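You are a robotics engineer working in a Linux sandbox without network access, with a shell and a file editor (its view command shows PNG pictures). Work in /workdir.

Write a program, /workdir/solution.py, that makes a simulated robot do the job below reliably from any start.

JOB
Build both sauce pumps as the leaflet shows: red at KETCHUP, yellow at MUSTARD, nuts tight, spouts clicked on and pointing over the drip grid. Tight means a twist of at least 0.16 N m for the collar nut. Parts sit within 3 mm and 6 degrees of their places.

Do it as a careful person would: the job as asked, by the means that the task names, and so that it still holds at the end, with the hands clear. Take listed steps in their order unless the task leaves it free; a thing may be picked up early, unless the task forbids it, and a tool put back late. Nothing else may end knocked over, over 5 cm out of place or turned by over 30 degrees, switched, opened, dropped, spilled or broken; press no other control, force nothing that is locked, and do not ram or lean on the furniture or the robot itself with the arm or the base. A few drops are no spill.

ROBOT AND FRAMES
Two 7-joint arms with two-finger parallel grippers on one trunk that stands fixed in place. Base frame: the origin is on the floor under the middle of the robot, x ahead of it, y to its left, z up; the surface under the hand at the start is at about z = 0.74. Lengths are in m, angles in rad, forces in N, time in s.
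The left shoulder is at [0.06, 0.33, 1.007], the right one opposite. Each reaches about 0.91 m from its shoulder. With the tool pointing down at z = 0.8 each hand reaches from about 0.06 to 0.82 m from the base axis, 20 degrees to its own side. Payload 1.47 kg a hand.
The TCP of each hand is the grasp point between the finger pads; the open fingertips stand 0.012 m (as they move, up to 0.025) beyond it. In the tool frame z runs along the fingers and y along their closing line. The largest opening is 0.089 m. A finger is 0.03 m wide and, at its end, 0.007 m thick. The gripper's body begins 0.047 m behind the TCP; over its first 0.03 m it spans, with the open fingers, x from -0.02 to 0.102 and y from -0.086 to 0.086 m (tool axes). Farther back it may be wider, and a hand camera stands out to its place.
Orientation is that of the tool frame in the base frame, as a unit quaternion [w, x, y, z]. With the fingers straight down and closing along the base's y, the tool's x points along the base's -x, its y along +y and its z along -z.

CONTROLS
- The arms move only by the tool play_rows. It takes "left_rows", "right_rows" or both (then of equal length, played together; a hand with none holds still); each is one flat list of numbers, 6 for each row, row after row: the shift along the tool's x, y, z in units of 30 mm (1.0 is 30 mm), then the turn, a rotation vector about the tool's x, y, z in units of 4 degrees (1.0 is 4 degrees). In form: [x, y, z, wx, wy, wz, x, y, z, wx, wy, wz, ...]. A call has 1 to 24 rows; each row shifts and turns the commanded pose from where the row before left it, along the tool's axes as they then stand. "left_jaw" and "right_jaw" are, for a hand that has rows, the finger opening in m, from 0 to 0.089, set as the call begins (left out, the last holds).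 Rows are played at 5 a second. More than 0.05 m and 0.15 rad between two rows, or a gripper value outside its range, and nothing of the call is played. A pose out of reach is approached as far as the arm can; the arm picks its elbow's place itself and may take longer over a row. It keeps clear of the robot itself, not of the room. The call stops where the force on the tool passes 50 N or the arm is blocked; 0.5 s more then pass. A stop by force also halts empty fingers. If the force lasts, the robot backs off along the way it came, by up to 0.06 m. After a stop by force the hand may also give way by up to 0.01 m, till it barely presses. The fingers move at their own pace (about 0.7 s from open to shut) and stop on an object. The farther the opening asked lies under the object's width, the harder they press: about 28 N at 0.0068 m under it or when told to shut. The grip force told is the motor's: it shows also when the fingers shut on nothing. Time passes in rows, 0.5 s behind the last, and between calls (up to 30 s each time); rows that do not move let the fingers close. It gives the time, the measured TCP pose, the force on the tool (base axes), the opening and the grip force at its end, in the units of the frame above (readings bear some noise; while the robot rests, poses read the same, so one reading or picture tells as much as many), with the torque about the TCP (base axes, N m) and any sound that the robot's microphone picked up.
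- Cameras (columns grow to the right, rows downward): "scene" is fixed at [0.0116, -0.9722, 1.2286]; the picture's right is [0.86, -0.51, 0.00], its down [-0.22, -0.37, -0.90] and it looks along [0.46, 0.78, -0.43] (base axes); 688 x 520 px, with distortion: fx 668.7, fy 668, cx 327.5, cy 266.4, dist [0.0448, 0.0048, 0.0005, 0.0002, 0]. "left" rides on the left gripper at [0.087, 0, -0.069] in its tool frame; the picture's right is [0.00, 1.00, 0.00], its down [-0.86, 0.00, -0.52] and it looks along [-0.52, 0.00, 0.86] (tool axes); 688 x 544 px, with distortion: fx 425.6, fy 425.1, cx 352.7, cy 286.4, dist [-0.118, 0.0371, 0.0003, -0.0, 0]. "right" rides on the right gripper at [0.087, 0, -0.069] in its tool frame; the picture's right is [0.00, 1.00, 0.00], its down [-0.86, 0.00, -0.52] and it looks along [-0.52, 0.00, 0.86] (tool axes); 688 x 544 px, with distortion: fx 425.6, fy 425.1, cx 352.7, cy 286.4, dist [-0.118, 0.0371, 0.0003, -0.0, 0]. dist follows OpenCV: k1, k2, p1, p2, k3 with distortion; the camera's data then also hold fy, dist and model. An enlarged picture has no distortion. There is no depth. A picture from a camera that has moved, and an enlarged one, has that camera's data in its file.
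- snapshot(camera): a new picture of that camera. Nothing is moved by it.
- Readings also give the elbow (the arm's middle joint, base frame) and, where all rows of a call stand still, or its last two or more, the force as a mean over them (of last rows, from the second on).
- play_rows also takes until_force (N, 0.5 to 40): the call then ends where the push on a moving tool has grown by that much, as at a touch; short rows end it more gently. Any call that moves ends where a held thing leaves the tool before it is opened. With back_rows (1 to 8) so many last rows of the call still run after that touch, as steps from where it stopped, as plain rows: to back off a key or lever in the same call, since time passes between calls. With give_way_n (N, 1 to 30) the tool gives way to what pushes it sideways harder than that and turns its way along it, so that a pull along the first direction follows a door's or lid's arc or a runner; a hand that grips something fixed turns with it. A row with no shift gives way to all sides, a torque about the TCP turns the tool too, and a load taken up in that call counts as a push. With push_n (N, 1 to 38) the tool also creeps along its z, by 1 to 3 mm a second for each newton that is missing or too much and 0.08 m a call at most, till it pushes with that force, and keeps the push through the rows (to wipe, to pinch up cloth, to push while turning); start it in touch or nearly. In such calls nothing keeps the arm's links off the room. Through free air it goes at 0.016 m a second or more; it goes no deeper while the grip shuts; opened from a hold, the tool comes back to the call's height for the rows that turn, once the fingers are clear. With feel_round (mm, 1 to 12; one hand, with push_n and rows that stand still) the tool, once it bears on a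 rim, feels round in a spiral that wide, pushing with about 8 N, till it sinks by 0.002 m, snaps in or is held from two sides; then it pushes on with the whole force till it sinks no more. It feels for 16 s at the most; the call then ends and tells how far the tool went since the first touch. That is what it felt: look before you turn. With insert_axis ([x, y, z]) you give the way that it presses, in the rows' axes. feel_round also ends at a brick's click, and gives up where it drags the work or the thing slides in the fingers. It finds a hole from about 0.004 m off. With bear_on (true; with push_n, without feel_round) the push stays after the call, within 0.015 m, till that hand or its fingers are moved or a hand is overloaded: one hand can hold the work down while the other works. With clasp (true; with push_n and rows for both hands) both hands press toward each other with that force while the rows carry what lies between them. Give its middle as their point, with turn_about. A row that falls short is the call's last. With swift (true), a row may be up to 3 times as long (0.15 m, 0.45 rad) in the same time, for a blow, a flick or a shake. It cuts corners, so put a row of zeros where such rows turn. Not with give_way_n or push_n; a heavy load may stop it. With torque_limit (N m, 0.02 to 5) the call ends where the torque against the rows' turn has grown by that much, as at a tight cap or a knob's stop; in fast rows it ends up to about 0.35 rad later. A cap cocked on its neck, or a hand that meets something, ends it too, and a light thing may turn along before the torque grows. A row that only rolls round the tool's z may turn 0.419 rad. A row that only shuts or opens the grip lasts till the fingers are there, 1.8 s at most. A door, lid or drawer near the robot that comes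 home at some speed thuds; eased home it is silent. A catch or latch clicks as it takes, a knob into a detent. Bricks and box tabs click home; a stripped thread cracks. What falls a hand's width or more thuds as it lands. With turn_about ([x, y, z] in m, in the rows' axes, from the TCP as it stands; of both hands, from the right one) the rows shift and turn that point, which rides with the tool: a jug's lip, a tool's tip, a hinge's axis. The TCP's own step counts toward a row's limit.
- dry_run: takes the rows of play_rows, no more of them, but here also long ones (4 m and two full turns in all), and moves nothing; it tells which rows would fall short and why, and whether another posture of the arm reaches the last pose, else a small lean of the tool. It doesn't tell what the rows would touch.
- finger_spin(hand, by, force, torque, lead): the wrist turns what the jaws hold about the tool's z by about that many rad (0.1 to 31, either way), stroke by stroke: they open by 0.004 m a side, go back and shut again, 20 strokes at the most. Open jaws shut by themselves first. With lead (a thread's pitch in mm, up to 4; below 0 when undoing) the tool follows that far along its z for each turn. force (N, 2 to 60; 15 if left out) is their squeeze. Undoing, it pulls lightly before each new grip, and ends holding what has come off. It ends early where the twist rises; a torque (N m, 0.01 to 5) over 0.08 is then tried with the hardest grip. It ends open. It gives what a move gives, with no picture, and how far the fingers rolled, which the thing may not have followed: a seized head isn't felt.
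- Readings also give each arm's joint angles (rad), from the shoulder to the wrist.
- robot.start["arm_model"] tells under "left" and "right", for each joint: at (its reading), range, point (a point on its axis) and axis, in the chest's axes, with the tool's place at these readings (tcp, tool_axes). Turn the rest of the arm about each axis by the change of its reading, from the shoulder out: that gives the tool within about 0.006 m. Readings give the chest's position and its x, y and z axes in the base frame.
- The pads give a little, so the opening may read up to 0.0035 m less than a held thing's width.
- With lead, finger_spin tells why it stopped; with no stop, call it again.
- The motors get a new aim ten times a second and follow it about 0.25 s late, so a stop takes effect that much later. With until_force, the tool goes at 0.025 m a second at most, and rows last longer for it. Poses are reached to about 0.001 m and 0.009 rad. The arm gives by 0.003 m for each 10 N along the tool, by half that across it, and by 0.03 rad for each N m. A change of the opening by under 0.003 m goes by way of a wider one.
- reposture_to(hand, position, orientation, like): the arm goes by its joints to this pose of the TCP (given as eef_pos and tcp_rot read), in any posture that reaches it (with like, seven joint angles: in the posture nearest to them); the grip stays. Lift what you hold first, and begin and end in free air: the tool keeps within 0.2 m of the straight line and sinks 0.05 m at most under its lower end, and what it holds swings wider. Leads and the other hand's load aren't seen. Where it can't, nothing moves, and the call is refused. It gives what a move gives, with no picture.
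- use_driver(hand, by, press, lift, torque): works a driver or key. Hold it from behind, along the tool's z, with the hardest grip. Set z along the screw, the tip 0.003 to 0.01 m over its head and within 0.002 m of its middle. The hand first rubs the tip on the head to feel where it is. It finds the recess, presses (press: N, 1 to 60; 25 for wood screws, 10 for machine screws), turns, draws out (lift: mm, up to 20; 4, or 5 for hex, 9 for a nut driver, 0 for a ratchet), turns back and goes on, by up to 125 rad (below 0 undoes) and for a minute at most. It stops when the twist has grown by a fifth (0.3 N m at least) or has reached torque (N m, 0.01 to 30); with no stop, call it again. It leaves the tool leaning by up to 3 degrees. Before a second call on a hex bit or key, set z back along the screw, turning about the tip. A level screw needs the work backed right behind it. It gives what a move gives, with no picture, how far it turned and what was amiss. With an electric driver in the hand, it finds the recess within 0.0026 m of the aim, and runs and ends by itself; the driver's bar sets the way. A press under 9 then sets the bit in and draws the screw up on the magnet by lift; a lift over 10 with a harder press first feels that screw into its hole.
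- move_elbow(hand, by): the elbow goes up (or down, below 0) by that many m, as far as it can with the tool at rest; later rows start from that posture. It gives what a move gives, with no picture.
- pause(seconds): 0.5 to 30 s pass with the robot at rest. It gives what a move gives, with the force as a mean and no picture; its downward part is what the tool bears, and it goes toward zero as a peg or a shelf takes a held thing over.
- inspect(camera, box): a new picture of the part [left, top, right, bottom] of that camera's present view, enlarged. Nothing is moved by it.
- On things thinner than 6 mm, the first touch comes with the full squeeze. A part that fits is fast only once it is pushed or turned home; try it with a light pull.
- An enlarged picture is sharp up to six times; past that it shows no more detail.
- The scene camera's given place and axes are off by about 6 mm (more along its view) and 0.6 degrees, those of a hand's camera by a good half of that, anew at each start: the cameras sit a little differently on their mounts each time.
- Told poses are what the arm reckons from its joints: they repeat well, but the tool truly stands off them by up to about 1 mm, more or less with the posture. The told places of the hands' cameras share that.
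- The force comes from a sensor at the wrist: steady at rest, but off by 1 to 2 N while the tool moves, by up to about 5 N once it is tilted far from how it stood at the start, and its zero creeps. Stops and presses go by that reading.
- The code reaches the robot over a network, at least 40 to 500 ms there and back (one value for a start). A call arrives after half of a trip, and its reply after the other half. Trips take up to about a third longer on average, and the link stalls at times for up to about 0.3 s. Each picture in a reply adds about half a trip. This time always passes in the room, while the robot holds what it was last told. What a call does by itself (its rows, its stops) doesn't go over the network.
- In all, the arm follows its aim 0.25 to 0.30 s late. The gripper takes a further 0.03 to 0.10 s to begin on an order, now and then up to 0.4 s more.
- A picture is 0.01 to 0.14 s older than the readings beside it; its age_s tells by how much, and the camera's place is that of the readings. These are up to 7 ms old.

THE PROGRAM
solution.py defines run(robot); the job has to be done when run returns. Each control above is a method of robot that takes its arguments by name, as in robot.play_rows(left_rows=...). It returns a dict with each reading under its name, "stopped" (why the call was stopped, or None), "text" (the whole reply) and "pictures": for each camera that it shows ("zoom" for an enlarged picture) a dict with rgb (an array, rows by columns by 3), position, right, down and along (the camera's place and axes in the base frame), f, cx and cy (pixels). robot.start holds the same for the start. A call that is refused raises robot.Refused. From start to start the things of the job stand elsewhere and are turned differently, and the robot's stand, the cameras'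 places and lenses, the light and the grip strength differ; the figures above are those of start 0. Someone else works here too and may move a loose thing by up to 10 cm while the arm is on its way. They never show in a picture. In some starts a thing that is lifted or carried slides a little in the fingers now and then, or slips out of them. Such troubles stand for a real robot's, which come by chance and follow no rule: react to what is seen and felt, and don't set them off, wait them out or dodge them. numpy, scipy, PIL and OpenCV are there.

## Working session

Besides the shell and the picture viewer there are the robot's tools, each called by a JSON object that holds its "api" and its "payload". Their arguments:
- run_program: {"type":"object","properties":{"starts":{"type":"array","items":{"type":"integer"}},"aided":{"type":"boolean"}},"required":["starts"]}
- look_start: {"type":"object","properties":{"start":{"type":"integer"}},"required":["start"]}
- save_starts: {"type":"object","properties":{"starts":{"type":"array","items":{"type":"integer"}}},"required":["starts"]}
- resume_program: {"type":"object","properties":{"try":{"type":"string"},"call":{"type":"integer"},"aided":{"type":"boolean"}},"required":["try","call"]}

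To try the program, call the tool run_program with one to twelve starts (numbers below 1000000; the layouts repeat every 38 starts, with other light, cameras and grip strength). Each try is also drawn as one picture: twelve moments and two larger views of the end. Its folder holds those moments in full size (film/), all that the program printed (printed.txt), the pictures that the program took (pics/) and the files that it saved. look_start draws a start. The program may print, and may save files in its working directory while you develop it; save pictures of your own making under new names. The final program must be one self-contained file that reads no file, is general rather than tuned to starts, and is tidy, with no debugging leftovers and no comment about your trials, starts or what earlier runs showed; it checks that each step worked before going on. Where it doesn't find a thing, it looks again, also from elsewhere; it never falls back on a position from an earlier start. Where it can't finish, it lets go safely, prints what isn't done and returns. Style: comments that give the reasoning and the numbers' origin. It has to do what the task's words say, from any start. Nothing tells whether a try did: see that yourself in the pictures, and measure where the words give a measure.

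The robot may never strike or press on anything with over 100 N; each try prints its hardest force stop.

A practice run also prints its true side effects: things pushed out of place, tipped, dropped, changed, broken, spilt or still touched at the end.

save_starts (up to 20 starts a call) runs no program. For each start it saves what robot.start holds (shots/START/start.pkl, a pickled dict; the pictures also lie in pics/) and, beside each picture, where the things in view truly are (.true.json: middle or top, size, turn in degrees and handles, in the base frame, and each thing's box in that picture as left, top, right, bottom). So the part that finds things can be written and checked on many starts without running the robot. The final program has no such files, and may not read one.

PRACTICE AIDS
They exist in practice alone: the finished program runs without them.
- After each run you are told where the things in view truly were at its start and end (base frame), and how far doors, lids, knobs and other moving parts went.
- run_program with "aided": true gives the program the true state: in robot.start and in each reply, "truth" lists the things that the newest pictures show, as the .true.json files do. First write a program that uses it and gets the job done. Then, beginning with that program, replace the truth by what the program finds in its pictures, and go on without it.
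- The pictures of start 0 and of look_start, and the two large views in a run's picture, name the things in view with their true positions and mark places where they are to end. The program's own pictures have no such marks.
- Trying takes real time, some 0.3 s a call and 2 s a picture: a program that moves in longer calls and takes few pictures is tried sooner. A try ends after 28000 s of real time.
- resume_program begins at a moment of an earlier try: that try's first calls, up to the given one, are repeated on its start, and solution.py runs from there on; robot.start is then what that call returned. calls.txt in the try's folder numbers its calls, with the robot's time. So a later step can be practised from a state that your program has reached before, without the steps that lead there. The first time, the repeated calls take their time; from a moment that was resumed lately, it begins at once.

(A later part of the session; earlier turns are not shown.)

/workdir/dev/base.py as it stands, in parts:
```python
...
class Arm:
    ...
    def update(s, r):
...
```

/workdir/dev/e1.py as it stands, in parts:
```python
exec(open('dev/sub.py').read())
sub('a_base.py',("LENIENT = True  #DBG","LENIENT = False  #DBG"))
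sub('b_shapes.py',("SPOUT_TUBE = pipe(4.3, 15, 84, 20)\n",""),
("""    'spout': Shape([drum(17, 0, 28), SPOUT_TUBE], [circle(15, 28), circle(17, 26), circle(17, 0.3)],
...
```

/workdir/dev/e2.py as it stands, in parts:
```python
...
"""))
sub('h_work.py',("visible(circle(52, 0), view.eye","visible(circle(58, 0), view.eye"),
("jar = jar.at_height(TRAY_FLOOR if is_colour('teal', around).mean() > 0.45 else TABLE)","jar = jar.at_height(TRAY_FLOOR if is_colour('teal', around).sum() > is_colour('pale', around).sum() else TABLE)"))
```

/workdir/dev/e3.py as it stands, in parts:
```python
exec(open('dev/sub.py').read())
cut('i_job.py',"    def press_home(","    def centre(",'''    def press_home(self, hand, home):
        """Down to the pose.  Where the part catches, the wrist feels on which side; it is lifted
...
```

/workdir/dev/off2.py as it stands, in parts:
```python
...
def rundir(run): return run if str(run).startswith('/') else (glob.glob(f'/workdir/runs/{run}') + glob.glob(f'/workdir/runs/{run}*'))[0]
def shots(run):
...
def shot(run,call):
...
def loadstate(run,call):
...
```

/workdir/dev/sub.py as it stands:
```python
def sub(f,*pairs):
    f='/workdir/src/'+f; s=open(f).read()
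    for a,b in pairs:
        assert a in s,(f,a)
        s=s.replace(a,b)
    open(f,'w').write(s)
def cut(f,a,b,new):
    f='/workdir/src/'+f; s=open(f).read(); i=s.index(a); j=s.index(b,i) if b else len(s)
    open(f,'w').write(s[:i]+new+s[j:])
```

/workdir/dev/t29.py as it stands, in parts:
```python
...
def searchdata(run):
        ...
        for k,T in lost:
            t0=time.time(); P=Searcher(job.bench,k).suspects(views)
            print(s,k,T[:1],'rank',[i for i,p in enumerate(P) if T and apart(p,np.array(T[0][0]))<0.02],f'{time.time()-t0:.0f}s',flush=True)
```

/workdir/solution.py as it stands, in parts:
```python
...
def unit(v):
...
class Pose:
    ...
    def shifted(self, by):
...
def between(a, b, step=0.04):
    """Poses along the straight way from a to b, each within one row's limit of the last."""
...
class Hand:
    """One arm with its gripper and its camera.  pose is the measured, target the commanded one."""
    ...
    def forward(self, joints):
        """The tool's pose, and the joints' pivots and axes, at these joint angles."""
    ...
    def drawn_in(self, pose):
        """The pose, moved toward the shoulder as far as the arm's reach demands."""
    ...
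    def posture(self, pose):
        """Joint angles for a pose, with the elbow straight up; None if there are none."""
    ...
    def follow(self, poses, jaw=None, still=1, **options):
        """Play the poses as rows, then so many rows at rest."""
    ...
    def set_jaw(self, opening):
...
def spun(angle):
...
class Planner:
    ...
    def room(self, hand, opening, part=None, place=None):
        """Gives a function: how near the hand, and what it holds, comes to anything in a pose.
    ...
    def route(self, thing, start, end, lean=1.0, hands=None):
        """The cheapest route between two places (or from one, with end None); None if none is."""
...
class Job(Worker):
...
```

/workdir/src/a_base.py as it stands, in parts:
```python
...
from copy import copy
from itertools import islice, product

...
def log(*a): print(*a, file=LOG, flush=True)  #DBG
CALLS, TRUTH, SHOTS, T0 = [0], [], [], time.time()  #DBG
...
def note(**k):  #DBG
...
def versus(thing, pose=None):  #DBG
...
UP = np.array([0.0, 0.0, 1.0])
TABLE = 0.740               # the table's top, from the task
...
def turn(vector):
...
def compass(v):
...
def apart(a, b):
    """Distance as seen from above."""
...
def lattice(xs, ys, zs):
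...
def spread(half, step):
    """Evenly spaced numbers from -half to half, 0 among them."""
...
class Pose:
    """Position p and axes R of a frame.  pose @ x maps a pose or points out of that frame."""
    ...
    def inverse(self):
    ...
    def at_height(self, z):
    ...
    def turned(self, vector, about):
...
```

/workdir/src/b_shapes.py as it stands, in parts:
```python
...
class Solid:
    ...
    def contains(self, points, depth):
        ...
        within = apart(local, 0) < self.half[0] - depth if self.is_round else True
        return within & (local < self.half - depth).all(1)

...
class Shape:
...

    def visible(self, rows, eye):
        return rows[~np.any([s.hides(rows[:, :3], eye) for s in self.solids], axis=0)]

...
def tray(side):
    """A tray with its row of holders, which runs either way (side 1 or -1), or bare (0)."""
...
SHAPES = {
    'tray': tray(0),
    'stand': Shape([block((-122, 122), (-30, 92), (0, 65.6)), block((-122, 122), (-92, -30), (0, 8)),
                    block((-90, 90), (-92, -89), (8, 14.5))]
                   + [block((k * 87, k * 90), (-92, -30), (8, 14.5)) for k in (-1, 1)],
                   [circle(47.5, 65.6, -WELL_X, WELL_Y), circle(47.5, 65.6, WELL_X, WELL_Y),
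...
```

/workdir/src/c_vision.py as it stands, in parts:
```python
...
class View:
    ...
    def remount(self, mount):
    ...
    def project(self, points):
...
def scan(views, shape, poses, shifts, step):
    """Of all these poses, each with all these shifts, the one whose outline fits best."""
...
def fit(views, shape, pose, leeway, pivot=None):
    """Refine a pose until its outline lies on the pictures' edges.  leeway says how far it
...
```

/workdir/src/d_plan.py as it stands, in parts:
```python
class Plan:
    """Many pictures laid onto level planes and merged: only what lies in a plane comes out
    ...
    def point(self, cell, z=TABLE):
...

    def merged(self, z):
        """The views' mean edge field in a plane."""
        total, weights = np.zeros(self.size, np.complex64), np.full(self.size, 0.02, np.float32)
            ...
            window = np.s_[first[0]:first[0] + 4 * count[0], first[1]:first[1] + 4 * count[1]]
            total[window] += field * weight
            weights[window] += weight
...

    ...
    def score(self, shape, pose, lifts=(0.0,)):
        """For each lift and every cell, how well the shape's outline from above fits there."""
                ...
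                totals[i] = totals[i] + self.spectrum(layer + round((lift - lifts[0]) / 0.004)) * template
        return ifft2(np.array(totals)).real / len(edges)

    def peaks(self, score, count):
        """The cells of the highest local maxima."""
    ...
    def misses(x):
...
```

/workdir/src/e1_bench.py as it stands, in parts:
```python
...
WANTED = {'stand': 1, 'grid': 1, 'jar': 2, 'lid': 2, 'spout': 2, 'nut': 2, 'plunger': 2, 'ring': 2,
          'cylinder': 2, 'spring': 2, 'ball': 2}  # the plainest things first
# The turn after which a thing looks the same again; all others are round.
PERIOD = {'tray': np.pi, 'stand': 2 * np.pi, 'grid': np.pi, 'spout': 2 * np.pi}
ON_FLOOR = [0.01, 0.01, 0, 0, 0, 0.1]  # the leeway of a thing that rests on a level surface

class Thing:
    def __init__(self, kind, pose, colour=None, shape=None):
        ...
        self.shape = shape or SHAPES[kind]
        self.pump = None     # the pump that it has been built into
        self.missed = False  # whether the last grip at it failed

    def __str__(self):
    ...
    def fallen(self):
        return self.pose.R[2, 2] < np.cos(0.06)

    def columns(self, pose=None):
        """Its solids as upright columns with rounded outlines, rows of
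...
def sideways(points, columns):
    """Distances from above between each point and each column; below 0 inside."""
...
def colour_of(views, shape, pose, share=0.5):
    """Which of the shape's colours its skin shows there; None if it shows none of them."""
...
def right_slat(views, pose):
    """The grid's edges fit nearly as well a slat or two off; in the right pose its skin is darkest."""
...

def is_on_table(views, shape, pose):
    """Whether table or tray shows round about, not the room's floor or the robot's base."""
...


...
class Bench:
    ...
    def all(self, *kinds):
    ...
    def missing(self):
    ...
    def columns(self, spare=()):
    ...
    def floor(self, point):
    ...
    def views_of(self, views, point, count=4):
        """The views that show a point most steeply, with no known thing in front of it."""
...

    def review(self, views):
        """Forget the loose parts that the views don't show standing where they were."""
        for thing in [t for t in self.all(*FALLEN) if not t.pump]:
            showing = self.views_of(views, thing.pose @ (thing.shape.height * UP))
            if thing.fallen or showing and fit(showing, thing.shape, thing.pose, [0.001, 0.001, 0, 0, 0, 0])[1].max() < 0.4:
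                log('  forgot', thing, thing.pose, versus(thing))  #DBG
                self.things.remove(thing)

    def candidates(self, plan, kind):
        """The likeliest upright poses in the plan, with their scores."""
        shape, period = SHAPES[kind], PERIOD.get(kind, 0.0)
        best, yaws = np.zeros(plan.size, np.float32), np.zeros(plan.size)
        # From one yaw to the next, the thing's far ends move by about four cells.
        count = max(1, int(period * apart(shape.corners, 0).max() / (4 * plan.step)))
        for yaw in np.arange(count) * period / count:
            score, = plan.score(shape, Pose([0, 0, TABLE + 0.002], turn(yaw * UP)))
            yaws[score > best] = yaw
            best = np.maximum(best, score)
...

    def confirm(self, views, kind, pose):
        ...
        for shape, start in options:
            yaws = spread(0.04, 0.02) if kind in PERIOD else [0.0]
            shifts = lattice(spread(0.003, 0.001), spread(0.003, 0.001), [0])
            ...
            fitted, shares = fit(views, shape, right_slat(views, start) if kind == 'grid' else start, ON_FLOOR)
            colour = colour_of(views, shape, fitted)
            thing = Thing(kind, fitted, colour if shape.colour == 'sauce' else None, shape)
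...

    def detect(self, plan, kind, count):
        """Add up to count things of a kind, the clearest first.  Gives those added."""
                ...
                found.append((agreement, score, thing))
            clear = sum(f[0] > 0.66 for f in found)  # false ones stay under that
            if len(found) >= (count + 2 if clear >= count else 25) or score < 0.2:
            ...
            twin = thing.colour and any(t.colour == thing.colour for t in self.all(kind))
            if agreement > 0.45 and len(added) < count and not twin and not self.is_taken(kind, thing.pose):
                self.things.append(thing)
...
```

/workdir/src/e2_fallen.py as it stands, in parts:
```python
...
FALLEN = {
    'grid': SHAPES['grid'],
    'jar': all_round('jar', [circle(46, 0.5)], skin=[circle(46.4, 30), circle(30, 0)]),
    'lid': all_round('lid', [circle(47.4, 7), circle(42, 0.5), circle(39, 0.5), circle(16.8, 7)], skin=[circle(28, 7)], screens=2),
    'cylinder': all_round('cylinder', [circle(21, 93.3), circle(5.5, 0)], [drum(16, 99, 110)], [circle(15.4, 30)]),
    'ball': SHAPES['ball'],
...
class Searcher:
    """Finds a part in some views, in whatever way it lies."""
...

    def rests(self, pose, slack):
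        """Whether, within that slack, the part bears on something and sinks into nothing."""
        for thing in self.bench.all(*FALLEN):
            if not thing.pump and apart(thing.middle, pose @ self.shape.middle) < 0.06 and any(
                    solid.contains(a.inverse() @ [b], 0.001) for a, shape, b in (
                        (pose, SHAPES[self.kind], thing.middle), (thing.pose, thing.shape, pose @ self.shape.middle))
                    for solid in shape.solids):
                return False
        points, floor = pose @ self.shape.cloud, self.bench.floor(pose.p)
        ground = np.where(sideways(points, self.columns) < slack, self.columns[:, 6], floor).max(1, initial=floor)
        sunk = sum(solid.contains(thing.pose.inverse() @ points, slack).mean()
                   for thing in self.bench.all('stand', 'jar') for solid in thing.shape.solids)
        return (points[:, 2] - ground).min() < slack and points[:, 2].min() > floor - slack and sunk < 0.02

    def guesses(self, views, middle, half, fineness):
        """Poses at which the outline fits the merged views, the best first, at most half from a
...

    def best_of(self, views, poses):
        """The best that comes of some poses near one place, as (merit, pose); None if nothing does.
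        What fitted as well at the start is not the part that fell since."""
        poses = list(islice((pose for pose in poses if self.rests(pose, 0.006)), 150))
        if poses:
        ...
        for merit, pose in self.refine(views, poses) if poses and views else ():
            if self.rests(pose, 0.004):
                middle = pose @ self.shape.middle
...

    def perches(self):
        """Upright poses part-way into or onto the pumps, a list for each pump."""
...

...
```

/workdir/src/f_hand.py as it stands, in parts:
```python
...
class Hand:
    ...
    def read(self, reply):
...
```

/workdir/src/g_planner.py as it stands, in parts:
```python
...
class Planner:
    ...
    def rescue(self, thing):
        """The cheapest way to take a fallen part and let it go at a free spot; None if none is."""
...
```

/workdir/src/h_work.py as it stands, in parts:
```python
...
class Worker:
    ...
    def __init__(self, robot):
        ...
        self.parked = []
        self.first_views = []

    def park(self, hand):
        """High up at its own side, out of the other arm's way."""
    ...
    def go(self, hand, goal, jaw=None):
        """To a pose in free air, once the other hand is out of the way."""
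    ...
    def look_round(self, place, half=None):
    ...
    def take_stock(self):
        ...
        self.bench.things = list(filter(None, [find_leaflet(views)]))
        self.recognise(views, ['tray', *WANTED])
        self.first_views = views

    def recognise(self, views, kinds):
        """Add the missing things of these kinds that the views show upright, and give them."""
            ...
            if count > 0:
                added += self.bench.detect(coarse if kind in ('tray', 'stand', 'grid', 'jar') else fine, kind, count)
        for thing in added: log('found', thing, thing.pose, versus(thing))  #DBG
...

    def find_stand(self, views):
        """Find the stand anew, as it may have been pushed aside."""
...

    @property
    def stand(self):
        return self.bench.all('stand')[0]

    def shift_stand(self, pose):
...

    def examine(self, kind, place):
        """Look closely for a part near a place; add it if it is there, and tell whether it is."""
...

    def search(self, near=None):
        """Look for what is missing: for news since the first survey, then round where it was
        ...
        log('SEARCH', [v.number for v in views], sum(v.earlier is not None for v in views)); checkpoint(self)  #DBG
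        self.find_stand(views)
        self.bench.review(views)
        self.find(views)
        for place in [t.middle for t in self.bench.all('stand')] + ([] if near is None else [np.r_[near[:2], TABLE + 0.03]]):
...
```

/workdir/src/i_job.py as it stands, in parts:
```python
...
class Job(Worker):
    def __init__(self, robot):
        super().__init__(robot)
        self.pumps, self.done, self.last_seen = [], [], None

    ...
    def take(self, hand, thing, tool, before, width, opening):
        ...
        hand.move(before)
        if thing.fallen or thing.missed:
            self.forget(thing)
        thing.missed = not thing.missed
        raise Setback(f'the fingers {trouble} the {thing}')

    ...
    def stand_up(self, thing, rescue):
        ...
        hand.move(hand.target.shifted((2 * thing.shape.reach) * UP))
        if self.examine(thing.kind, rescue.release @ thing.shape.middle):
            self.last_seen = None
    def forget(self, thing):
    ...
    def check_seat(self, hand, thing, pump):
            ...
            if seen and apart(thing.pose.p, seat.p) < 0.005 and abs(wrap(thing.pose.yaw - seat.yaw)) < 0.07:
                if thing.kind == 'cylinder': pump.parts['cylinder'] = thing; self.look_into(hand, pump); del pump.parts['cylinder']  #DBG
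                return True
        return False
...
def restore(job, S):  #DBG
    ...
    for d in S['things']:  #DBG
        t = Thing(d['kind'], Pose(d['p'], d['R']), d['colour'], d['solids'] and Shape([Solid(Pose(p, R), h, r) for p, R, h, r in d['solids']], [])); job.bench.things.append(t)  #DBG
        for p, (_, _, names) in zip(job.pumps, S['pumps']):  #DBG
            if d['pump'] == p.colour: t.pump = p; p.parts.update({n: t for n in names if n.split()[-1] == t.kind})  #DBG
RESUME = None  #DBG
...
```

```bash
cd /workdir && cat > /tmp/e.py <<'EOF'
exec(open('dev/sub.py').read())
cut('e2_fallen.py','    def rests(','        points, floor = pose','''    def rests(self, pose, slack):
        """Whether, within that slack, the part bears on something and sinks into nothing."""
        middle = pose @ self.shape.middle
        for other in self.bench.all(*FALLEN):
            if apart(other.middle, middle) < 0.06 and (not other.pump or other.kind == self.kind):
                if self.shape.contains(pose.inverse() @ other.middle) or other.shape.contains(other.pose.inverse() @ middle):
                    return False
''')
sub('b_shapes.py',('''    def visible(self, rows, eye):''','''    def contains(self, points, depth=0.001):
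        return np.any([solid.contains(points, depth) for solid in self.solids], axis=0)

    def visible(self, rows, eye):'''),("(local < self.half - depth).all(1)","(local < self.half - depth).all(-1)"))
sub('e2_fallen.py',('''sum(solid.contains(thing.pose.inverse() @ points, slack).mean()
                   for thing in self.bench.all('stand', 'jar') for solid in thing.shape.solids)''',
"sum(t.shape.contains(t.pose.inverse() @ points, slack).mean() for t in self.bench.all('stand', 'jar'))"),
("def best_of(self, views, poses):","def best_of(self, views, poses, slack=0.004):"),
("if self.rests(pose, 0.006)), 150))","if self.rests(pose, 1.5 * slack)), 150))"),
("            if self.rests(pose, 0.004):","            if self.rests(pose, slack):"))
cut('e2_fallen.py','    def perches(',None,'''    def perched(self, views, place, reach):
        """What comes of upright poses part-way into or onto the pumps within reach of a place."""
        tops = {t.pump: t.pose @ (t.shape.height * UP) for t in sorted(self.bench.all(*FALLEN), key=lambda t: t.middle[2])
                if t.pump and t.kind != 'grid' and self.kind not in ('ball', 'spring', *t.pump.parts)}
        return [self.best_of(views, [Pose(top - depth * UP, turn(yaw * UP)) for depth in np.arange(0, self.shape.height, 0.005)
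                                     for yaw in np.arange(0, PERIOD.get(self.kind, 0.1), 0.25)], 0.05)
                for top in tops.values() if apart(top, place) < reach]

    def suspects(self, views):
        """The four likeliest places."""
        eyes, groups = np.array([view.eye for view in views]), []
        middle, half = (eyes.min(0) + eyes.max(0)) / 2, np.ptp(eyes, axis=0) / 2 + 0.15
        for pose in self.guesses(views, middle, half, 0.012):
            group = next((g for g in groups if apart(g[0] @ self.shape.middle, pose @ self.shape.middle) < 0.03), None)
            if group:
                group.append(pose)
            elif len(groups) < 20 and self.rests(pose, 0.006) and colour_of(views, self.shape, pose, 0.25):
                groups.append([pose])
        found = [self.best_of(views, group[:30]) for group in groups] + self.perched(views, middle, half.max())
        found = sorted((f for f in found if f and f[0] > 0.1), key=lambda f: -f[0])
        log(f'  suspects {self.kind}', *[f'{m:.2f} {((p @ self.shape.middle) * 1e3).round().tolist()}' for m, p in found[:5]])  #DBG
        for _, pose in found[:4]:
            yield pose @ self.shape.middle

    def identify(self, views, place):
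        """The best fit near a place, as (merit, thing)."""
        found = [self.best_of(views, self.guesses(views, place, np.full(3, 0.04), 0.006))] + self.perched(views, place, 0.05)
        merit, pose = max(filter(None, found), key=lambda f: f[0], default=(0.0, None))
        colour = pose and colour_of(views, self.shape, pose)
        if not colour or any(twin.colour == colour for twin in self.bench.all(self.kind)):
            return 0.0, None
        return merit, Thing(self.kind, self.tidied(pose), colour if self.shape.colour == 'sauce' else None)

    def tidied(self, pose):
        """A round part spun so that its y is level, as the pinches have it; a standing one set
        plumb on what bears it."""
        middle = pose @ self.shape.middle
        if self.kind in ('spring', 'ring') and pose.R[2, 2] < 0:  # both ends are alike
            pose = pose.turned(np.pi * pose.R[:, 0], middle)
        if Thing(self.kind, pose).fallen:
            return pose if self.kind in PERIOD else pose @ Pose(R=turn(compass(pose.R[2]) * UP))
        R = turn(pose.yaw * UP)
        pose = Pose(middle - R @ self.shape.middle, R)
        tops = np.r_[self.bench.floor(middle), self.columns[sideways(middle, self.columns) < self.shape.radius, 6]]
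        return next((pose.at_height(z) for z in tops if abs(z - pose.p[2]) < 0.0035), pose)
''')
cut('e1_bench.py','    def review(','    def candidates(','''    def refit(self, views, thing):
        """A thing's pose in these views; None if they show that it no longer stands about there."""
        views = self.views_of(views, thing.pose @ (thing.shape.height * UP))
        if not views:
            return thing.pose
        pose, shares = adjust(views, thing.kind, thing.shape, thing.pose, 0.005)
        if shares.max() > 0.45 and colour_of(views, thing.shape, pose, 0.3):
            return pose
        log('  forgot', thing, thing.pose, shares.round(2), versus(thing))  #DBG

''')
cut('e1_bench.py',"            yaws = spread(0.04, 0.02) if kind in PERIOD","            colour = colour_of(views, shape, fitted)","""            fitted, shares = adjust(views, kind, shape, start, 0.003)
""")
sub('e1_bench.py',('''def is_on_table(''','''def adjust(views, kind, shape, pose, half):
    """Fit an upright thing that may stand up to half off that pose."""
    yaws = spread(0.04, 0.02) if kind in PERIOD else [0.0]
    shifts = lattice(spread(half, 0.001), spread(half, 0.001), [0])
    pose = scan(views[:3], shape, [pose.turned(yaw * UP, pose.p) for yaw in yaws], shifts, 0.001)
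    return fit(views, shape, right_slat(views, pose) if kind == 'grid' else pose, ON_FLOOR)


def is_on_table('''),("return self.pose.R[2, 2] < np.cos(0.06)","return self.pose.R[2, 2] < np.cos(0.1 if self.kind == 'spring' else 0.06)"))
cut('h_work.py','    def find_stand(','    @property\n    def stand','''    def review(self, views):
        """Follow what has been nudged, and forget the parts that no longer stand where they did."""
        for thing in [t for t in self.bench.all('tray', *FALLEN) if not t.pump]:
            if not thing.fallen and (pose := self.bench.refit(views, thing)):
                thing.pose = pose
            else:
                self.bench.things.remove(thing)
        self.recognise(views, ['tray'])
        if not any(self.bench.refit(views, stand) for stand in self.bench.all('stand')):
            known, self.bench.things = self.bench.things, self.bench.all('leaflet')
            found, self.bench.things = self.recognise(views, ['stand']), known
            if not self.bench.all('stand'):
                self.bench.things += found
            elif found:
                self.shift_stand(found[0].pose)

''')
cut('h_work.py','    def examine(','    def search(','''    def examine(self, kind, places):
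        """Look closely for a part at these places; add the best find, and tell whether there is one.
        Parts earn merits of 0.35 to 0.8, look-alikes seldom over 0.4."""
        searcher, best = Searcher(self.bench, kind), (0.28, None)
        for place in places:
            views = self.look_round(place, SHAPES[kind].reach + 0.03)
            for view in views: SHOTS[[s['call'] for s in SHOTS].index(view.number)].update(what='examine', kind=kind, place=place, truth=list(TRUTH))  #DBG
            note(); checkpoint(self)  #DBG
            merit, thing = searcher.identify(views, place)
            log(f'  examined {kind} c{CALLS[0]} {merit:.2f}', *((thing, thing.pose, f'{thing.pose.R[2, 2]:.2f}', versus(thing)) if thing else ()))  #DBG
            if thing:
                merit -= 0.1 * sum(apart(thing.middle, miss) < 0.02 for miss in self.misses)
                best = max(best, (merit, thing), key=lambda found: found[0])
            if best[0] > 0.5:
                break
        self.bench.things += filter(None, best[1:])
        return best[1] is not None

    def find(self, views):
        """Examine the places where the views may show a missing part."""
        for kind in FALLEN if views else ():
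            while kind in self.bench.missing():
                standing = self.recognise(views, [kind])
                self.bench.things = [t for t in self.bench.things if t not in standing]
                if not self.examine(kind, chain((t.middle for t in standing), Searcher(self.bench, kind).suspects(views))):
                    break

''')
sub('h_work.py',("        self.find_stand(views)\n        self.bench.review(views)\n","        self.review(views)\n"),
("        self.first_views = []\n","        self.first_views = []\n        self.misses = []  # where the fingers did not find what the pictures showed\n"))
sub('a_base.py',("import islice, product","import chain, islice, product"))
sub('i_job.py',("if self.examine(thing.kind, rescue.release @ thing.shape.middle):","if self.examine(thing.kind, [rescue.release @ thing.shape.middle]):"),
("""        if thing.fallen or thing.missed:
            self.forget(thing)
        thing.missed = not thing.missed
""","""        if thing.fallen or any(apart(thing.middle, miss) < 0.005 for miss in self.misses):
            self.forget(thing)
        self.misses.append(thing.middle)
"""),("self.pumps, self.done, self.last_seen = [], [], None","self.pumps, self.last_seen = [], None"))
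sub('e1_bench.py',("""        self.pump = None     # the pump that it has been built into
        self.missed = False  # whether the last grip at it failed
""","""        self.pump = None  # the pump that it has been built into
"""))
EOF
python3 /tmp/e.py; cat >> dev/t29.py <<'EOF'
elif sys.argv[1]=='rev':
    for s in sys.argv[2:]:
        job,views,lost=searchdata('035_start'+s); t0=time.time(); B={t:t.pose for t in job.bench.things}
        print([job.bench.refit(views,x) for x in job.bench.all('stand')],job.stand.pose)
        job.review(views); print(s,f'{time.time()-t0:.0f}s',[(str(t),((t.pose.p-B[t].p)*1e3).round(1).tolist()[:2]) for t in job.bench.things if t in B and apart(t.pose.p,B[t].p)>0.0015])
EOF
sed -i 's/P=Searcher(job.bench,k).suspects(views)/P=list(Searcher(job.bench,k).suspects(views))/' dev/t29.py
(OMP_NUM_THREADS=1 timeout 400 python3 dev/t29.py sus 5 > /tmp/f.txt 2>&1 &) ; OMP_NUM_THREADS=1 python3 dev/t29.py rev 0 2 5 6 | cut -c1-400; OMP_NUM_THREADS=1 python3 dev/t28.py id 0:1 0:2 2:2 5:1 2:3 5:3 0:0;  sleep 100; cat /tmp/f.txt | cut -c1-220
```

```text
[[435.7 -43.6 740.0 y177.6 t0.0]] [435.7 -43.5 740.0 y177.6 t0.0]
0:1 plunger 0.54 err [ 0.7 -0.   2.4] tilt 92/94 5s
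0:2 ball 0.57 err [ 0.7  0.5 -0. ] tilt 0/168 1s
2:2 spring 0.41 err [ 0.5 -0.3  0.4] tilt 88/90 4s
5:1 spring 0.50 err [ 0.8 -0.8  0. ] tilt 0/0 4s
2:3 ring 0.53 err [ 1.1 -0.4  0.2] tilt 89/90 4s
5:3 lid 0.58 err [ 2.3  1.1 -0. ] tilt 173/173 7s
0:0 cylinder 0.00  10s
  suspects plunger 0.41 [561.0, -67.0, 814.0] 0.38 [502.0, -448.0, 809.0] 0.20 [502.0, -414.0, 762.0] 0.13 [504.0, -408.0, 784.0]
5 plunger [([0.562, -0.067, 0.815], 94)] rank [0] 50s
  suspects spring 0.48 [453.0, -332.0, 769.0] 0.45 [514.0, -184.0, 775.0] 0.30 [379.0, -330.0, 751.0] 0.30 [493.0, -388.0, 776.0] 0.29 [427.0, -334.0, 774.0]
5 spring [([0.515, -0.184, 0.775], 0)] rank [1] 28s
  suspects ring 0.35 [489.0, -389.0, 756.0]
5 ring [([0.492, -0.389, 0.755], 90)] rank [0] 11sTraceback (most recent call last):
  File "/workdir/dev/t29.py", line 30, in <module>
    job.review(views); print(s,f'{time.time()-t0:.0f}s',[(str(t),((t.pose.p-B[t].p)*1e3).round(1).tolist()[:2]) for t in job.bench.things if t in B and apart(t.pose.p,B[t].p)>0.0015])
    ~~~~~~~~~~^^^^^^^
  File "/workdir/src/h_work.py", line 155, in review
    if not thing.fallen and (pose := self.bench.refit(views, thing)):
                                     ~~~~~~~~~~~~~~~~^^^^^^^^^^^^^^
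  File "/workdir/src/e1_bench.py", line 185, in refit
    pose, shares = adjust(views, thing.kind, thing.shape, thing.pose, 0.005)
                   ~~~~~~^^^^^^^^^^^^^^^^^^^^^^^^^^^^^^^^^^^^^^^^^^^^^^^^^^^
  File "/workdir/src/e1_bench.py", line 84, in adjust
    pose = scan(views[:3], shape, [pose.turned(yaw * UP, pose.p) for yaw in yaws], shifts, 0.001)
  File "/workdir/src/c_vision.py", line 131, in scan
    edges = shape.outline(pose, view.eye)
  File "/workdir/src/b_shapes.py", line 112, in outline
    rows = self.visible(np.concatenate(self.edges + [s.flanks(eye) for s in self.flanks]), eye)
                        ~~~~~~~~~~~~~~^^^^^^^^^^^^^^^^^^^^^^^^^^^^^^^^^^^^^^^^^^^^^^^^^^^
ValueError: need at least one array to concatenate
```

```bash
cd /workdir && cat > /tmp/e.py <<'EOF'
exec(open('dev/sub.py').read())
sub('i_job.py',("job.bench.things.append(t)  #DBG\n","job.bench.things.append(t)  #DBG\n        if t.kind == 'tray': t.shape = tray(int(np.sign(t.shape.solids[8].pose.p[0])))  #DBG\n"),
("                if thing.kind == 'cylinder': pump.parts['cylinder'] = thing; self.look_into(hand, pump); del pump.parts['cylinder']  #DBG\n",""))
EOF
python3 /tmp/e.py; OMP_NUM_THREADS=1 python3 dev/t29.py rev 0 2 5 6 | cut -c1-400; cat /tmp/f.txt | tail -4 | cut -c1-220
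```

```text
[[435.7 -43.6 740.0 y177.6 t0.0]] [435.7 -43.5 740.0 y177.6 t0.0]
0 2s [('tray', [-2.0, 0.1]), ('spring', [2.4, -2.4])]
[[535.6 -9.4 740.0 y-9.5 t0.0]] [535.6 -9.1 740.0 y-9.5 t0.0]
2 3s [('ball', [4.7, 4.8])]
[[521.5 -137.6 740.0 y13.4 t0.0]] [521.6 -137.7 740.0 y13.4 t0.0]
  forgot ball [632.7 19.9 740.0 y0.7 t0.0] [0.42 0.45 0.42 0.22] 
5 3s [('tray', [-3.2, -1.1]), ('grid', [-4.0, -5.0]), ('yellow jar', [-3.0, -5.6]), ('yellow spout', [-4.4, -5.5]), ('yellow plunger', [-3.4, -1.3]), ('cylinder', [-3.0, -2.0])]
[[584.3 -176.6 740.0 y-89.5 t0.0]] [584.3 -176.6 740.0 y-89.5 t0.0]
  forgot ball [824.7 606.5 740.0 y5.6 t0.0] [0.3  0.42 0.4  0.44] 
6 2s [('tray', [-1.7, -0.1])]
  suspects lid 0.88 [451.0, -339.0, 758.0] 0.36 [559.0, -48.0, 844.0] 0.29 [578.0, -68.0, 854.0] 0.27 [439.0, -321.0, 792.0] 0.13 [476.0, -342.0, 787.0]
5 lid [([0.454, -0.338, 0.758], 173)] rank [0] 55s
  suspects ball 0.49 [521.0, -150.0, 813.0] 0.21 [464.0, -367.0, 752.0] 0.19 [472.0, -319.0, 755.0] 0.15 [598.0, -42.0, 813.0] 0.14 [558.0, -81.0, 815.0]
5 ball [([0.523, -0.149, 0.814], 61)] rank [0] 14s
```

```bash
cd /workdir && for s in 0 1 2 3 5 6; do echo "== $s"; grep -E '^(   ball|found ball|   spring|   nut|   ring|calibrated)' runs/035_start$s/log.txt | cut -c1-150; done
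```

```text
== 0
calibrated right [523.1 -443.7 744.0 y0.0 t0.0] [ 1.05 -0.91 -7.36  2.68 -8.07  0.21] 1.0
calibrated left [524.8 262.9 744.0 y0.0 t0.0] [-0.96  0.59  5.69 -0.48 -1.99  4.9 ] 1.0
   nut 0.95/0.81 0.88/0.76 0.47/0.42 0.00/0.41
   ring 0.95/0.69 0.73/0.70
   spring 0.85/0.54 0.56/0.33 0.42/0.37 0.35/0.44
   ball 0.84/0.48 0.72/0.38 0.42/0.30 0.33/0.29
found ball [288.6 176.8 744.0 y-5.1 t0.0] TRUTH [ 0.4  0.2 -0. ] y-41 t0
found ball [555.2 -567.1 740.0 y4.2 t0.0] TRUTH [ 1.8  0.1 -0. ] y130 t25
== 1
calibrated right [720.5 -557.9 744.0 y0.0 t0.0] [ 3.2  -1.59 -6.    0.64 -1.64 -3.97] 0.99
calibrated left [726.6 165.2 744.0 y0.0 t0.0] [ 2.65 -3.44  7.45 -0.42 -0.66 -4.47] 1.0
   nut 0.98/0.80 0.91/0.82 0.53/0.45 0.00/0.45
   ring 0.98/0.82 0.98/0.78
   spring 0.83/0.52 0.76/0.51 0.48/0.66 0.23/0.39
   ball 0.75/0.47 0.70/0.42 0.53/0.30 0.54/0.29
found ball [777.2 -115.9 740.0 y-6.1 t0.0] TRUTH [ 0.8 -1.1 -0. ] y-76 t0
found ball [776.5 -297.9 740.0 y-1.2 t0.0] TRUTH [ 0.5 -1.1 -0. ] y-139 t0
== 2
calibrated right [623.4 -396.3 744.0 y0.0 t0.0] [-2.96 -3.14  1.04 -3.32 -2.18 -0.06] 1.0
calibrated left [617.8 314.0 744.0 y0.0 t0.0] [-1.23 -2.85 -1.23  3.21  1.31 -3.76] 1.0
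   nut 0.97/0.81 0.96/0.78 0.00/0.39 0.00/0.38
   ring 0.98/0.85 0.97/0.86
   spring 0.87/0.58 0.89/0.51 0.51/0.59 0.37/0.48
   ball 0.75/0.57 0.74/0.30 0.60/0.26 0.23/0.26
found ball [372.5 292.6 744.0 y2.9 t0.0] TRUTH [ 1.5 -0.6 -0. ] y35 t114
found ball [586.7 -189.7 740.0 y-0.4 t0.0] TRUTH [ 1.3 -2.3  0. ] y92 t0
== 3
calibrated right [724.1 -445.7 744.0 y0.0 t0.0] [-2.6  -2.28  2.84 -3.22  3.3   4.18] 0.99
calibrated left [712.0 426.9 740.0 y0.0 t0.0] [ 0.47 -1.48 -6.42 -2.37 -3.52 -9.75] 0.98
   nut 0.98/0.76 0.80/0.72 0.00/0.42 0.00/0.41
   ring 0.99/0.82 0.99/0.81
   spring 0.77/0.54 0.78/0.44 0.42/0.32 0.34/0.38
   ball 0.82/0.54 0.68/0.30 0.00/0.32 0.00/0.29
found ball [408.4 -147.6 740.0 y-4.5 t0.0] TRUTH [-0.4 -0.4  0. ] y-16 t0
found ball [754.1 9.5 740.0 y1.0 t0.0] TRUTH [-1.1 -1.5 -0. ] y125 t0
== 5
calibrated right [641.6 -488.5 744.0 y0.0 t0.0] [ 1.09  0.89 -2.02 -5.24  3.18 -0.13] 1.0
calibrated left [521.8 339.0 740.0 y0.0 t0.0] [ 0.66  1.52 -5.73 -0.35  2.76 -2.85] 0.98
   nut 0.96/0.84 0.90/0.74 0.53/0.42 0.50/0.40
   ring 0.99/0.86 0.99/0.85
   spring 0.83/0.58 0.83/0.58 0.52/0.63 0.30/0.42
   ball 0.78/0.54 0.59/0.26 0.54/0.27 0.53/0.28
found ball [521.7 -336.3 744.0 y3.4 t0.0] TRUTH [ 2.3  0.3 -0. ] y106 t140
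found ball [632.7 19.9 740.0 y0.7 t0.0] TRUTH [ 3.3 -8.9 -0. ] y64 t0
== 6
calibrated right [715.5 -517.5 744.0 y0.0 t0.0] [ 0.76  4.77  5.2  -2.84 -3.88 -2.07] 1.0
calibrated left [675.1 163.9 744.0 y0.0 t0.0] [-1.82  0.94 -7.5  -0.55  1.02 -2.42] 1.0
   nut 0.97/0.81 0.95/0.77 0.58/0.39 0.00/0.30
   ring 0.99/0.85 0.99/0.77
   spring 0.88/0.51 0.75/0.50 0.38/0.53 0.36/0.55
   ball 0.76/0.56 0.51/0.27 0.51/0.21 0.29/0.25
found ball [387.4 -519.0 740.0 y-0.7 t0.0] TRUTH [ 0.6 -1.   0. ] y-3 t0
found ball [824.7 606.5 740.0 y5.6 t0.0] TRUTH [ -66.7 -469.5   -0. ] y53 t0
```

```bash
cd /workdir && cat >> dev/t29.py <<'EOF'
elif sys.argv[1]=='first':
    for s,near in (('5',[.633,.02]),('6',[.825,.606])):
        job,views,lost=searchdata('035_start'+s); views=[v.earlier for v in views]
        job.bench.things=[t for t in job.bench.things if not (t.kind=='ball' and apart(t.pose.p,np.r_[near,0])<0.02)]
        list(Searcher(job.bench,'ball').suspects(views))
EOF
python3 dev/t29.py first;  for s in 0 1 2 3 5 6; do grep -E '^   (tray|stand|grid|jar|lid|spout|plunger|cylinder) ' runs/035_start$s/log.txt | awk '{printf "%s %s %s %s | ", $1, substr($2,1,4), substr($3,1,4), substr($4,1,4)} END {print ""}'; done
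```

```text
  suspects ball 0.63 [467.0, -642.0, 751.0] 0.50 [522.0, -336.0, 751.0] 0.34 [262.0, -17.0, 747.0] 0.29 [263.0, 377.0, 749.0] 0.28 [498.0, 175.0, 757.0]
  suspects ball 0.47 [409.0, -83.0, 749.0] 0.31 [262.0, -20.0, 750.0] 0.26 [264.0, 380.0, 750.0] 0.25 [666.0, 529.0, 745.0] 0.25 [668.0, 314.0, 855.0]
tray 0.74 0.72 0.34 | stand 0.91 0.43 0.31 | grid 0.91 0.90 0.76 | jar 0.99 0.92  | lid 0.99 0.98 0.35 | spout 0.92 0.85 0.42 | plunger 0.93 0.83  | cylinder 0.72 0.74 0.00 | 
tray 0.74 0.66 0.49 | stand 0.90 0.44 0.37 | grid 0.89 0.80 0.79 | jar 0.98 0.98  | lid 0.98 0.97 0.40 | spout 0.93 0.85 0.00 | plunger 0.91 0.92 0.43 | cylinder 0.76 0.64 0.29 | 
tray 0.81 0.81 0.58 | stand 0.90 0.58 0.42 | grid 0.84 0.80 0.75 | jar 1.00 0.99  | lid 1.00 0.99 0.34 | spout 0.96 0.85 0.40 | plunger 0.88 0.83  | cylinder 0.79 0.80 0.19 | 
tray 0.82 0.63 0.39 | stand 0.95 0.55 0.52 | grid 0.81 0.76 0.73 | jar 0.95 0.95 0.00 | lid 0.99 0.94 0.21 | spout 0.89 0.77 0.42 | plunger 0.93 0.85 0.00 | cylinder 0.79 0.73 0.12 | 
tray 0.79 0.71 0.44 | stand 0.93 0.50 0.38 | grid 0.81 0.76 0.00 | jar 0.99 0.93  | lid 0.99 1.00 0.34 | spout 0.92 0.89 0.42 | plunger 0.91 0.88  | cylinder 0.78 0.78 0.33 | 
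tray 0.77 0.68 0.40 | stand 0.93 0.55 0.41 | grid 0.92 0.83 0.81 | jar 0.98 0.98  | lid 0.98 0.99 0.25 | spout 0.90 0.80 0.46 | plunger 0.92 0.91 0.40 | cylinder 0.73 0.78 0.21 | 
```

```bash
cd /workdir && cat >> dev/t29.py <<'EOF'
elif sys.argv[1]=='ball':
    rows=[]
    for s,c in (('5',[.636,.011,.748]),('6',[.758,.137,.748]),('3',[.753,.008,.748])):
        job,views,lost=searchdata('035_start'+s); views=[v.earlier for v in views]; c=np.array(c)
        job.bench.things=[t for t in job.bench.things if not (t.kind=='ball')]
        V=job.bench.views_of(views,c+0.008*UP,6); P=Pose(c-0.008*UP); print(fit(V,SHAPES['ball'],P,ON_FLOOR),colour_of(V,SHAPES['ball'],P))
        S=Searcher(job.bench,'ball'); print(S.best_of(views,[P]*5)); G=S.guesses(views,np.array([.55,0,0]),np.array([.35,.7,0]),0.012); print([i for i,g in enumerate(G) if apart(g.p,c)<0.01],len(G))
        row=[cv2.warpAffine(v.rgb,np.array([[5,0,100-5*v.project(c)[0]],[0,5,100-5*v.project(c)[1]]]),(200,200),flags=cv2.INTER_CUBIC) for v in V]
        rows.append(np.hstack(row+[row[0]*0]*(6-len(row))))
    cv2.imwrite('v/a.png',np.vstack(rows)[...,::-1])
EOF
python3 dev/t29.py ball
```

```text
([636.1 10.1 740.0 y-0.4 t0.0], array([0.7375, 0.575 , 0.6125, 0.7625, 0.6   , 0.35  ])) mirror
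(np.float64(0.31965516419507134), [636.8 8.4 737.4 y0.0 t0.0])
[36] 60
([758.2 137.5 740.0 y-1.4 t0.0], array([0.6625, 0.675 , 0.6375, 0.725 , 0.6   , 0.7125])) mirror
(np.float64(0.24418219218048737), [757.0 138.5 739.4 y0.0 t0.0])
[] 60
([753.3 8.4 740.0 y1.9 t0.0], array([0.625 , 0.5   , 0.4875, 0.55  , 0.7375, 0.7   ])) mirror
(np.float64(0.2830663224031484), [753.2 9.7 740.7 y0.0 t0.0])
[45] 60
```

View /workdir/v/a.png

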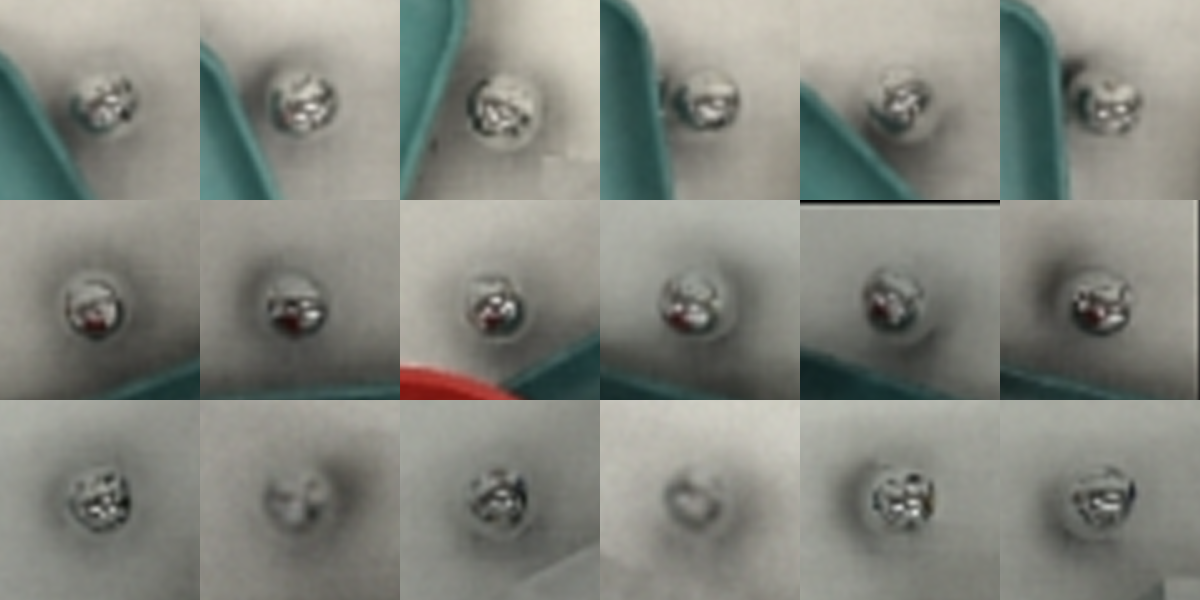

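```bash
cd /workdir && cat > dev/t31.py <<'EOF'
exec(open('/workdir/dev/off2.py').read())
def firstviews(run):
    n=min(int(re.findall(r'state(\d+)',f)[0]) for f in glob.glob(rundir(run)+'/state*.pkl')); job=loadstate(run,n)
    L=open(rundir(run)+'/log.txt').read()
    V=[shot(run,c) for c,s in shots(run).items() if c<100 and 'what' not in s and s['tool'][0][2]>1.05]
    for o in V: o.remount([h for h in job.hands if h.side==o.side][0].mount)
    T=[]
    for c,s in shots(run).items():
        for t in s['truth'] if c<100 else ():
            if 'ball' in t['name'] and not any(apart(np.array(t['centre']),u)<0.01 for u in T): T.append(np.array(t['centre']))
    return job,V,T
if __name__=='__main__':
  for run in sys.argv[1:]:
    job,V,T=firstviews(run); eyes=np.array([v.eye for v in V]); P=Plan(V,eyes.min(0)-0.2,eyes.max(0)+0.2,0.0012)
    s0,=P.score(SHAPES['ball'],Pose([0,0,TABLE+0.002]))
    lo=Plan.laid_out; P.laid_out=lambda v,p:(np.abs(lo(v,p)[0]),lo(v,p)[1]); U=P.merged(TABLE+0.011).real.copy()
    G=lambda s: cv2.GaussianBlur(U,(0,0),s/1.2); out=[]
    for name,sc in (('edge',s0),('dog',G(3.5)-G(8)),('dog2',G(3.5)-G(12)),('sum',s0+G(3.5)-G(12)),('sum2',0.5*s0+G(3.5)-G(12))):
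        C=P.peaks(sc,400); pts=np.array([P.point(c) for c in C])
        out.append(name+' '+' '.join(f'#{apart(pts,t).argmin()}/{apart(pts,t).min()*1e3:.0f}/{sc[tuple(C[apart(pts,t).argmin()])]:.2f}' for t in T))
    print(run,len(V),' | '.join(out),flush=True)
EOF
ls runs | tail -32 | tr '\n' ' '; python3 dev/t31.py 035_start{0,1,2,3,5,6} 034_start{9,13} 2>&1 | tail -9
```

```text
024_start1 024_start11 024_start13 024_start14 024_start17 024_start3 024_start5 024_start9 025_start9 026_start9 027_start1 027_start11 027_start13 027_start2 028_start11 028_start4 028_start6 028_start7 029_start4 030_start4 031_start4 032_start4 033_start4 034_start13 034_start2 034_start9 035_start0 035_start1 035_start2 035_start3 035_start5 035_start6 035_start0 16 edge #5/1/0.48 #10/1/0.38 | dog #71/3/0.27 #207/5/0.21 | dog2 #12/1/0.42 #37/5/0.37 | sum #1/1/0.90 #6/1/0.73 | sum2 #1/1/0.66 #2/1/0.54
035_start1 16 edge #7/2/0.47 #13/3/0.42 | dog #203/44/0.23 #257/157/0.22 | dog2 #236/5/0.29 #92/4/0.34 | sum #8/2/0.74 #7/3/0.75 | sum2 #6/2/0.51 #5/3/0.54
035_start2 16 edge #4/2/0.57 #52/4/0.30 | dog #392/55/0.19 #283/50/0.21 | dog2 #289/2/0.27 #316/7/0.26 | sum #6/2/0.84 #11/4/0.56 | sum2 #4/2/0.56 #14/4/0.41
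035_start3 16 edge #5/1/0.54 #46/1/0.30 | dog #328/40/0.21 #237/121/0.22 | dog2 #302/12/0.27 #288/2/0.27 | sum #7/1/0.76 #10/1/0.56 | sum2 #6/1/0.49 #10/1/0.41
035_start5 16 edge #150/9/0.26 #6/2/0.54 | dog #323/102/0.21 #318/5/0.21 | dog2 #339/38/0.27 #194/4/0.32 | sum #68/3/0.37 #5/2/0.85 | sum2 #139/3/0.28 #3/2/0.58
035_start6 16 edge #374/83/0.20 #3/0/0.56 | dog #395/47/0.19 #320/7/0.21 | dog2 #301/45/0.27 #96/5/0.34 | sum #45/2/0.39 #4/0/0.87 | sum2 #76/2/0.30 #3/0/0.59
034_start9 16 edge #12/2/0.44 #10/2/0.45 | dog #295/128/0.21 #182/90/0.24 | dog2 #94/5/0.36 #316/2/0.27 | sum #7/3/0.78 #10/2/0.71 | sum2 #4/3/0.56 #10/2/0.48
034_start13 16 edge #6/1/0.52 #9/1/0.44 | dog #368/147/0.20 #286/4/0.21 | dog2 #66/3/0.36 #23/3/0.38 | sum #6/1/0.85 #7/1/0.81 | sum2 #4/1/0.60 #5/1/0.59
```

```bash
cd /workdir && cat > /tmp/e.py <<'EOF'
exec(open('dev/sub.py').read())
sub('d_plan.py',('''    def merged(self, z):
        """The views' mean edge field in a plane."""''','''    def merged(self, z, directed=True):
        """The views' mean edge field in a plane, or its mean strength."""'''),
("total[window] += field * weight","total[window] += (field if directed else np.abs(field)) * weight"),
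('''        return ifft2(np.array(totals)).real / len(edges)
''','''        scores = ifft2(np.array(totals)).real / len(edges)
        for score, lift in zip(scores, lifts) if isinstance(shape, MirrorBall) else ():  # it also shows as a mottled spot
            unrest = self.merged(pose.p[2] + lift + shape.radius, directed=False).real.copy()
            score += np.subtract(*(cv2.GaussianBlur(unrest, (0, 0), width / self.step) for width in (0.0035, 0.012)))
        return scores
'''))
sub('e1_bench.py',("def detect(self, plan, kind, count):","def detect(self, plan, kind, count, least):"),
("clear = sum(f[0] > 0.66 for f in found)  # false ones stay under that","clear = sum(f[0] > CLEAR for f in found)"),
("if agreement > 0.45 and len(added)","if agreement > least and len(added)"),
("ON_FLOOR = [0.01","CLEAR = 0.66  # the share of an outline that look-alikes stay under\nON_FLOOR = [0.01"))
sub('h_work.py',("""        self.recognise(views, ['tray', *WANTED])
        self.first_views = views
""","""        self.recognise(views, LARGE)
        self.recognise(views, WANTED, CLEAR)
        self.find(views)
        self.first_views = views
"""),("def recognise(self, views, kinds):","def recognise(self, views, kinds, least=0.45):"),
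("coarse if kind in ('tray', 'stand', 'grid', 'jar') else fine, kind, count)","coarse if kind in LARGE else fine, kind, count, least)"))
sub('e1_bench.py',("# The turn after which","LARGE = ('tray', 'stand', 'grid', 'jar')\n# The turn after which"))
EOF
python3 /tmp/e.py; cat > dev/t32.py <<'EOF'
__name__='x'; exec(open('/workdir/dev/t31.py').read())
for run in sys.argv[1:]:
    job,V,T=firstviews(run); job.bench.things=job.bench.all('leaflet'); L=log; log=lambda *a:0
    job.recognise(V,LARGE); job.recognise(V,[k for k in WANTED if k!='ball'],CLEAR); log=L
    job.recognise(V,['ball'],CLEAR); print(run,np.round(T,3)[:,:2].tolist(),job.bench.missing(),flush=True)
EOF
(OMP_NUM_THREADS=1 python3 dev/t32.py 035_start{5,6,2} > /tmp/f.txt 2>&1 &) ; OMP_NUM_THREADS=1 python3 dev/t32.py 035_start{0,1,3} 2>&1 | cut -c1-150; sleep 5; cut -c1-150 /tmp/f.txt
```

```text
   ball 0.84/0.89 0.72/0.73 0.49/0.57 0.37/0.58
found ball [288.6 176.8 744.0 y-5.1 t0.0] 
found ball [555.2 -567.1 740.0 y4.2 t0.0] 
035_start0 [[0.289, 0.177], [0.557, -0.567]] ['spring']
   ball 0.75/0.74 0.70/0.75 0.63/0.39 0.59/0.40
found ball [777.2 -115.9 740.0 y-6.1 t0.0] 
found ball [776.5 -297.9 740.0 y-1.2 t0.0] 
035_start1 [[0.778, -0.117], [0.777, -0.299]] ['cylinder']
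   ball 0.82/0.76 0.68/0.56 0.22/0.38 0.00/0.41
found ball [408.4 -147.7 740.0 y-4.3 t0.0] 
found ball [754.1 9.5 740.0 y1.0 t0.0] 
035_start3 [[0.408, -0.148], [0.753, 0.008]] []
   ball 0.78/0.84 0.64/0.37 0.64/0.37 0.54/0.41
found ball [521.7 -336.3 744.0 y3.4 t0.0] 
035_start5 [[0.636, 0.011], [0.524, -0.336]] ['ball']
   ball 0.76/0.87 0.71/0.39 0.44/0.47 0.17/0.39
found ball [387.4 -519.0 740.0 y-0.7 t0.0] 
found ball [756.8 139.2 740.0 y-2.4 t0.0] 
035_start6 [[0.758, 0.137], [0.388, -0.52]] []
   ball 0.75/0.83 0.74/0.56 0.29/0.46 0.00/0.40
found ball [372.5 292.6 744.0 y2.9 t0.0] 
found ball [586.7 -189.7 740.0 y-0.4 t0.0] 
035_start2 [[0.374, 0.292], [0.588, -0.192]] []
```

```bash
cd /workdir && cat > /tmp/e.py <<'EOF'
exec(open('dev/sub.py').read())
sub('h_work.py',("def recognise(self, views, kinds, least=0.45):","def recognise(self, views, kinds, least=0.45, extra=0):"),
("fine, kind, count, least)","fine, kind, count + extra, least)"),("standing = self.recognise(views, [kind])","standing = self.recognise(views, [kind], extra=2)"))
EOF
python3 /tmp/e.py; cat > dev/x4.py <<'EOF'

# Practice harness: lets go of a carried part now and then.
_insert, _call = Job.insert, Hand.call
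FUSE, CHANCE, RATE = [None], [None], 0.12
def insert(self, pump, route, sighted):
    if CHANCE[0] is None: CHANCE[0] = np.random.default_rng(int(self.stand.pose.p[0] * 1e3) + 1)
    c, hand = CHANCE[0], route.hand
    if c.uniform() < RATE:
        goal = self.goal(hand.thing.kind, pump)
        end = goal.pose.shifted(goal.rise * UP) @ spun(route.last_spin) @ hand.hold.inverse()
        share = min(c.uniform(0, 1.15), 1.0); log('INDUCE', hand.thing, round(share, 2))
        last = hand.posture(hand.drawn_in(end)); room = self.planner.room(hand, hand.width)
        mid = hand.forward(hand.joints + share * (last - hand.joints))[0]
        goal = end if share == 1 else next(p for p in (mid.at_height(z) for z in np.arange(hand.pose.p[2], 1.2, 0.01)) if room(hand.drawn_in(p)) > 0.029)
        self.go(hand, hand.drawn_in(goal))
        log('DROP', hand.thing, hand.pose @ hand.hold); thing, hand.thing = hand.thing, None
        hand.follow(between(hand.target, hand.target.shifted(0.0 if share == 1 else 0.02 * unit((end.p - goal.p) * [1, 1, 0])), 0.01), hand.width + 0.006, still=3)
        hand.thing = thing
        hand.set_jaw(0.0)
    return _insert(self, pump, route, sighted)
Job.insert = insert
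EOF
cat src/*.py dev/x4.py > solution.py && python3 -m py_compile solution.py
```

```text
(no output)
```

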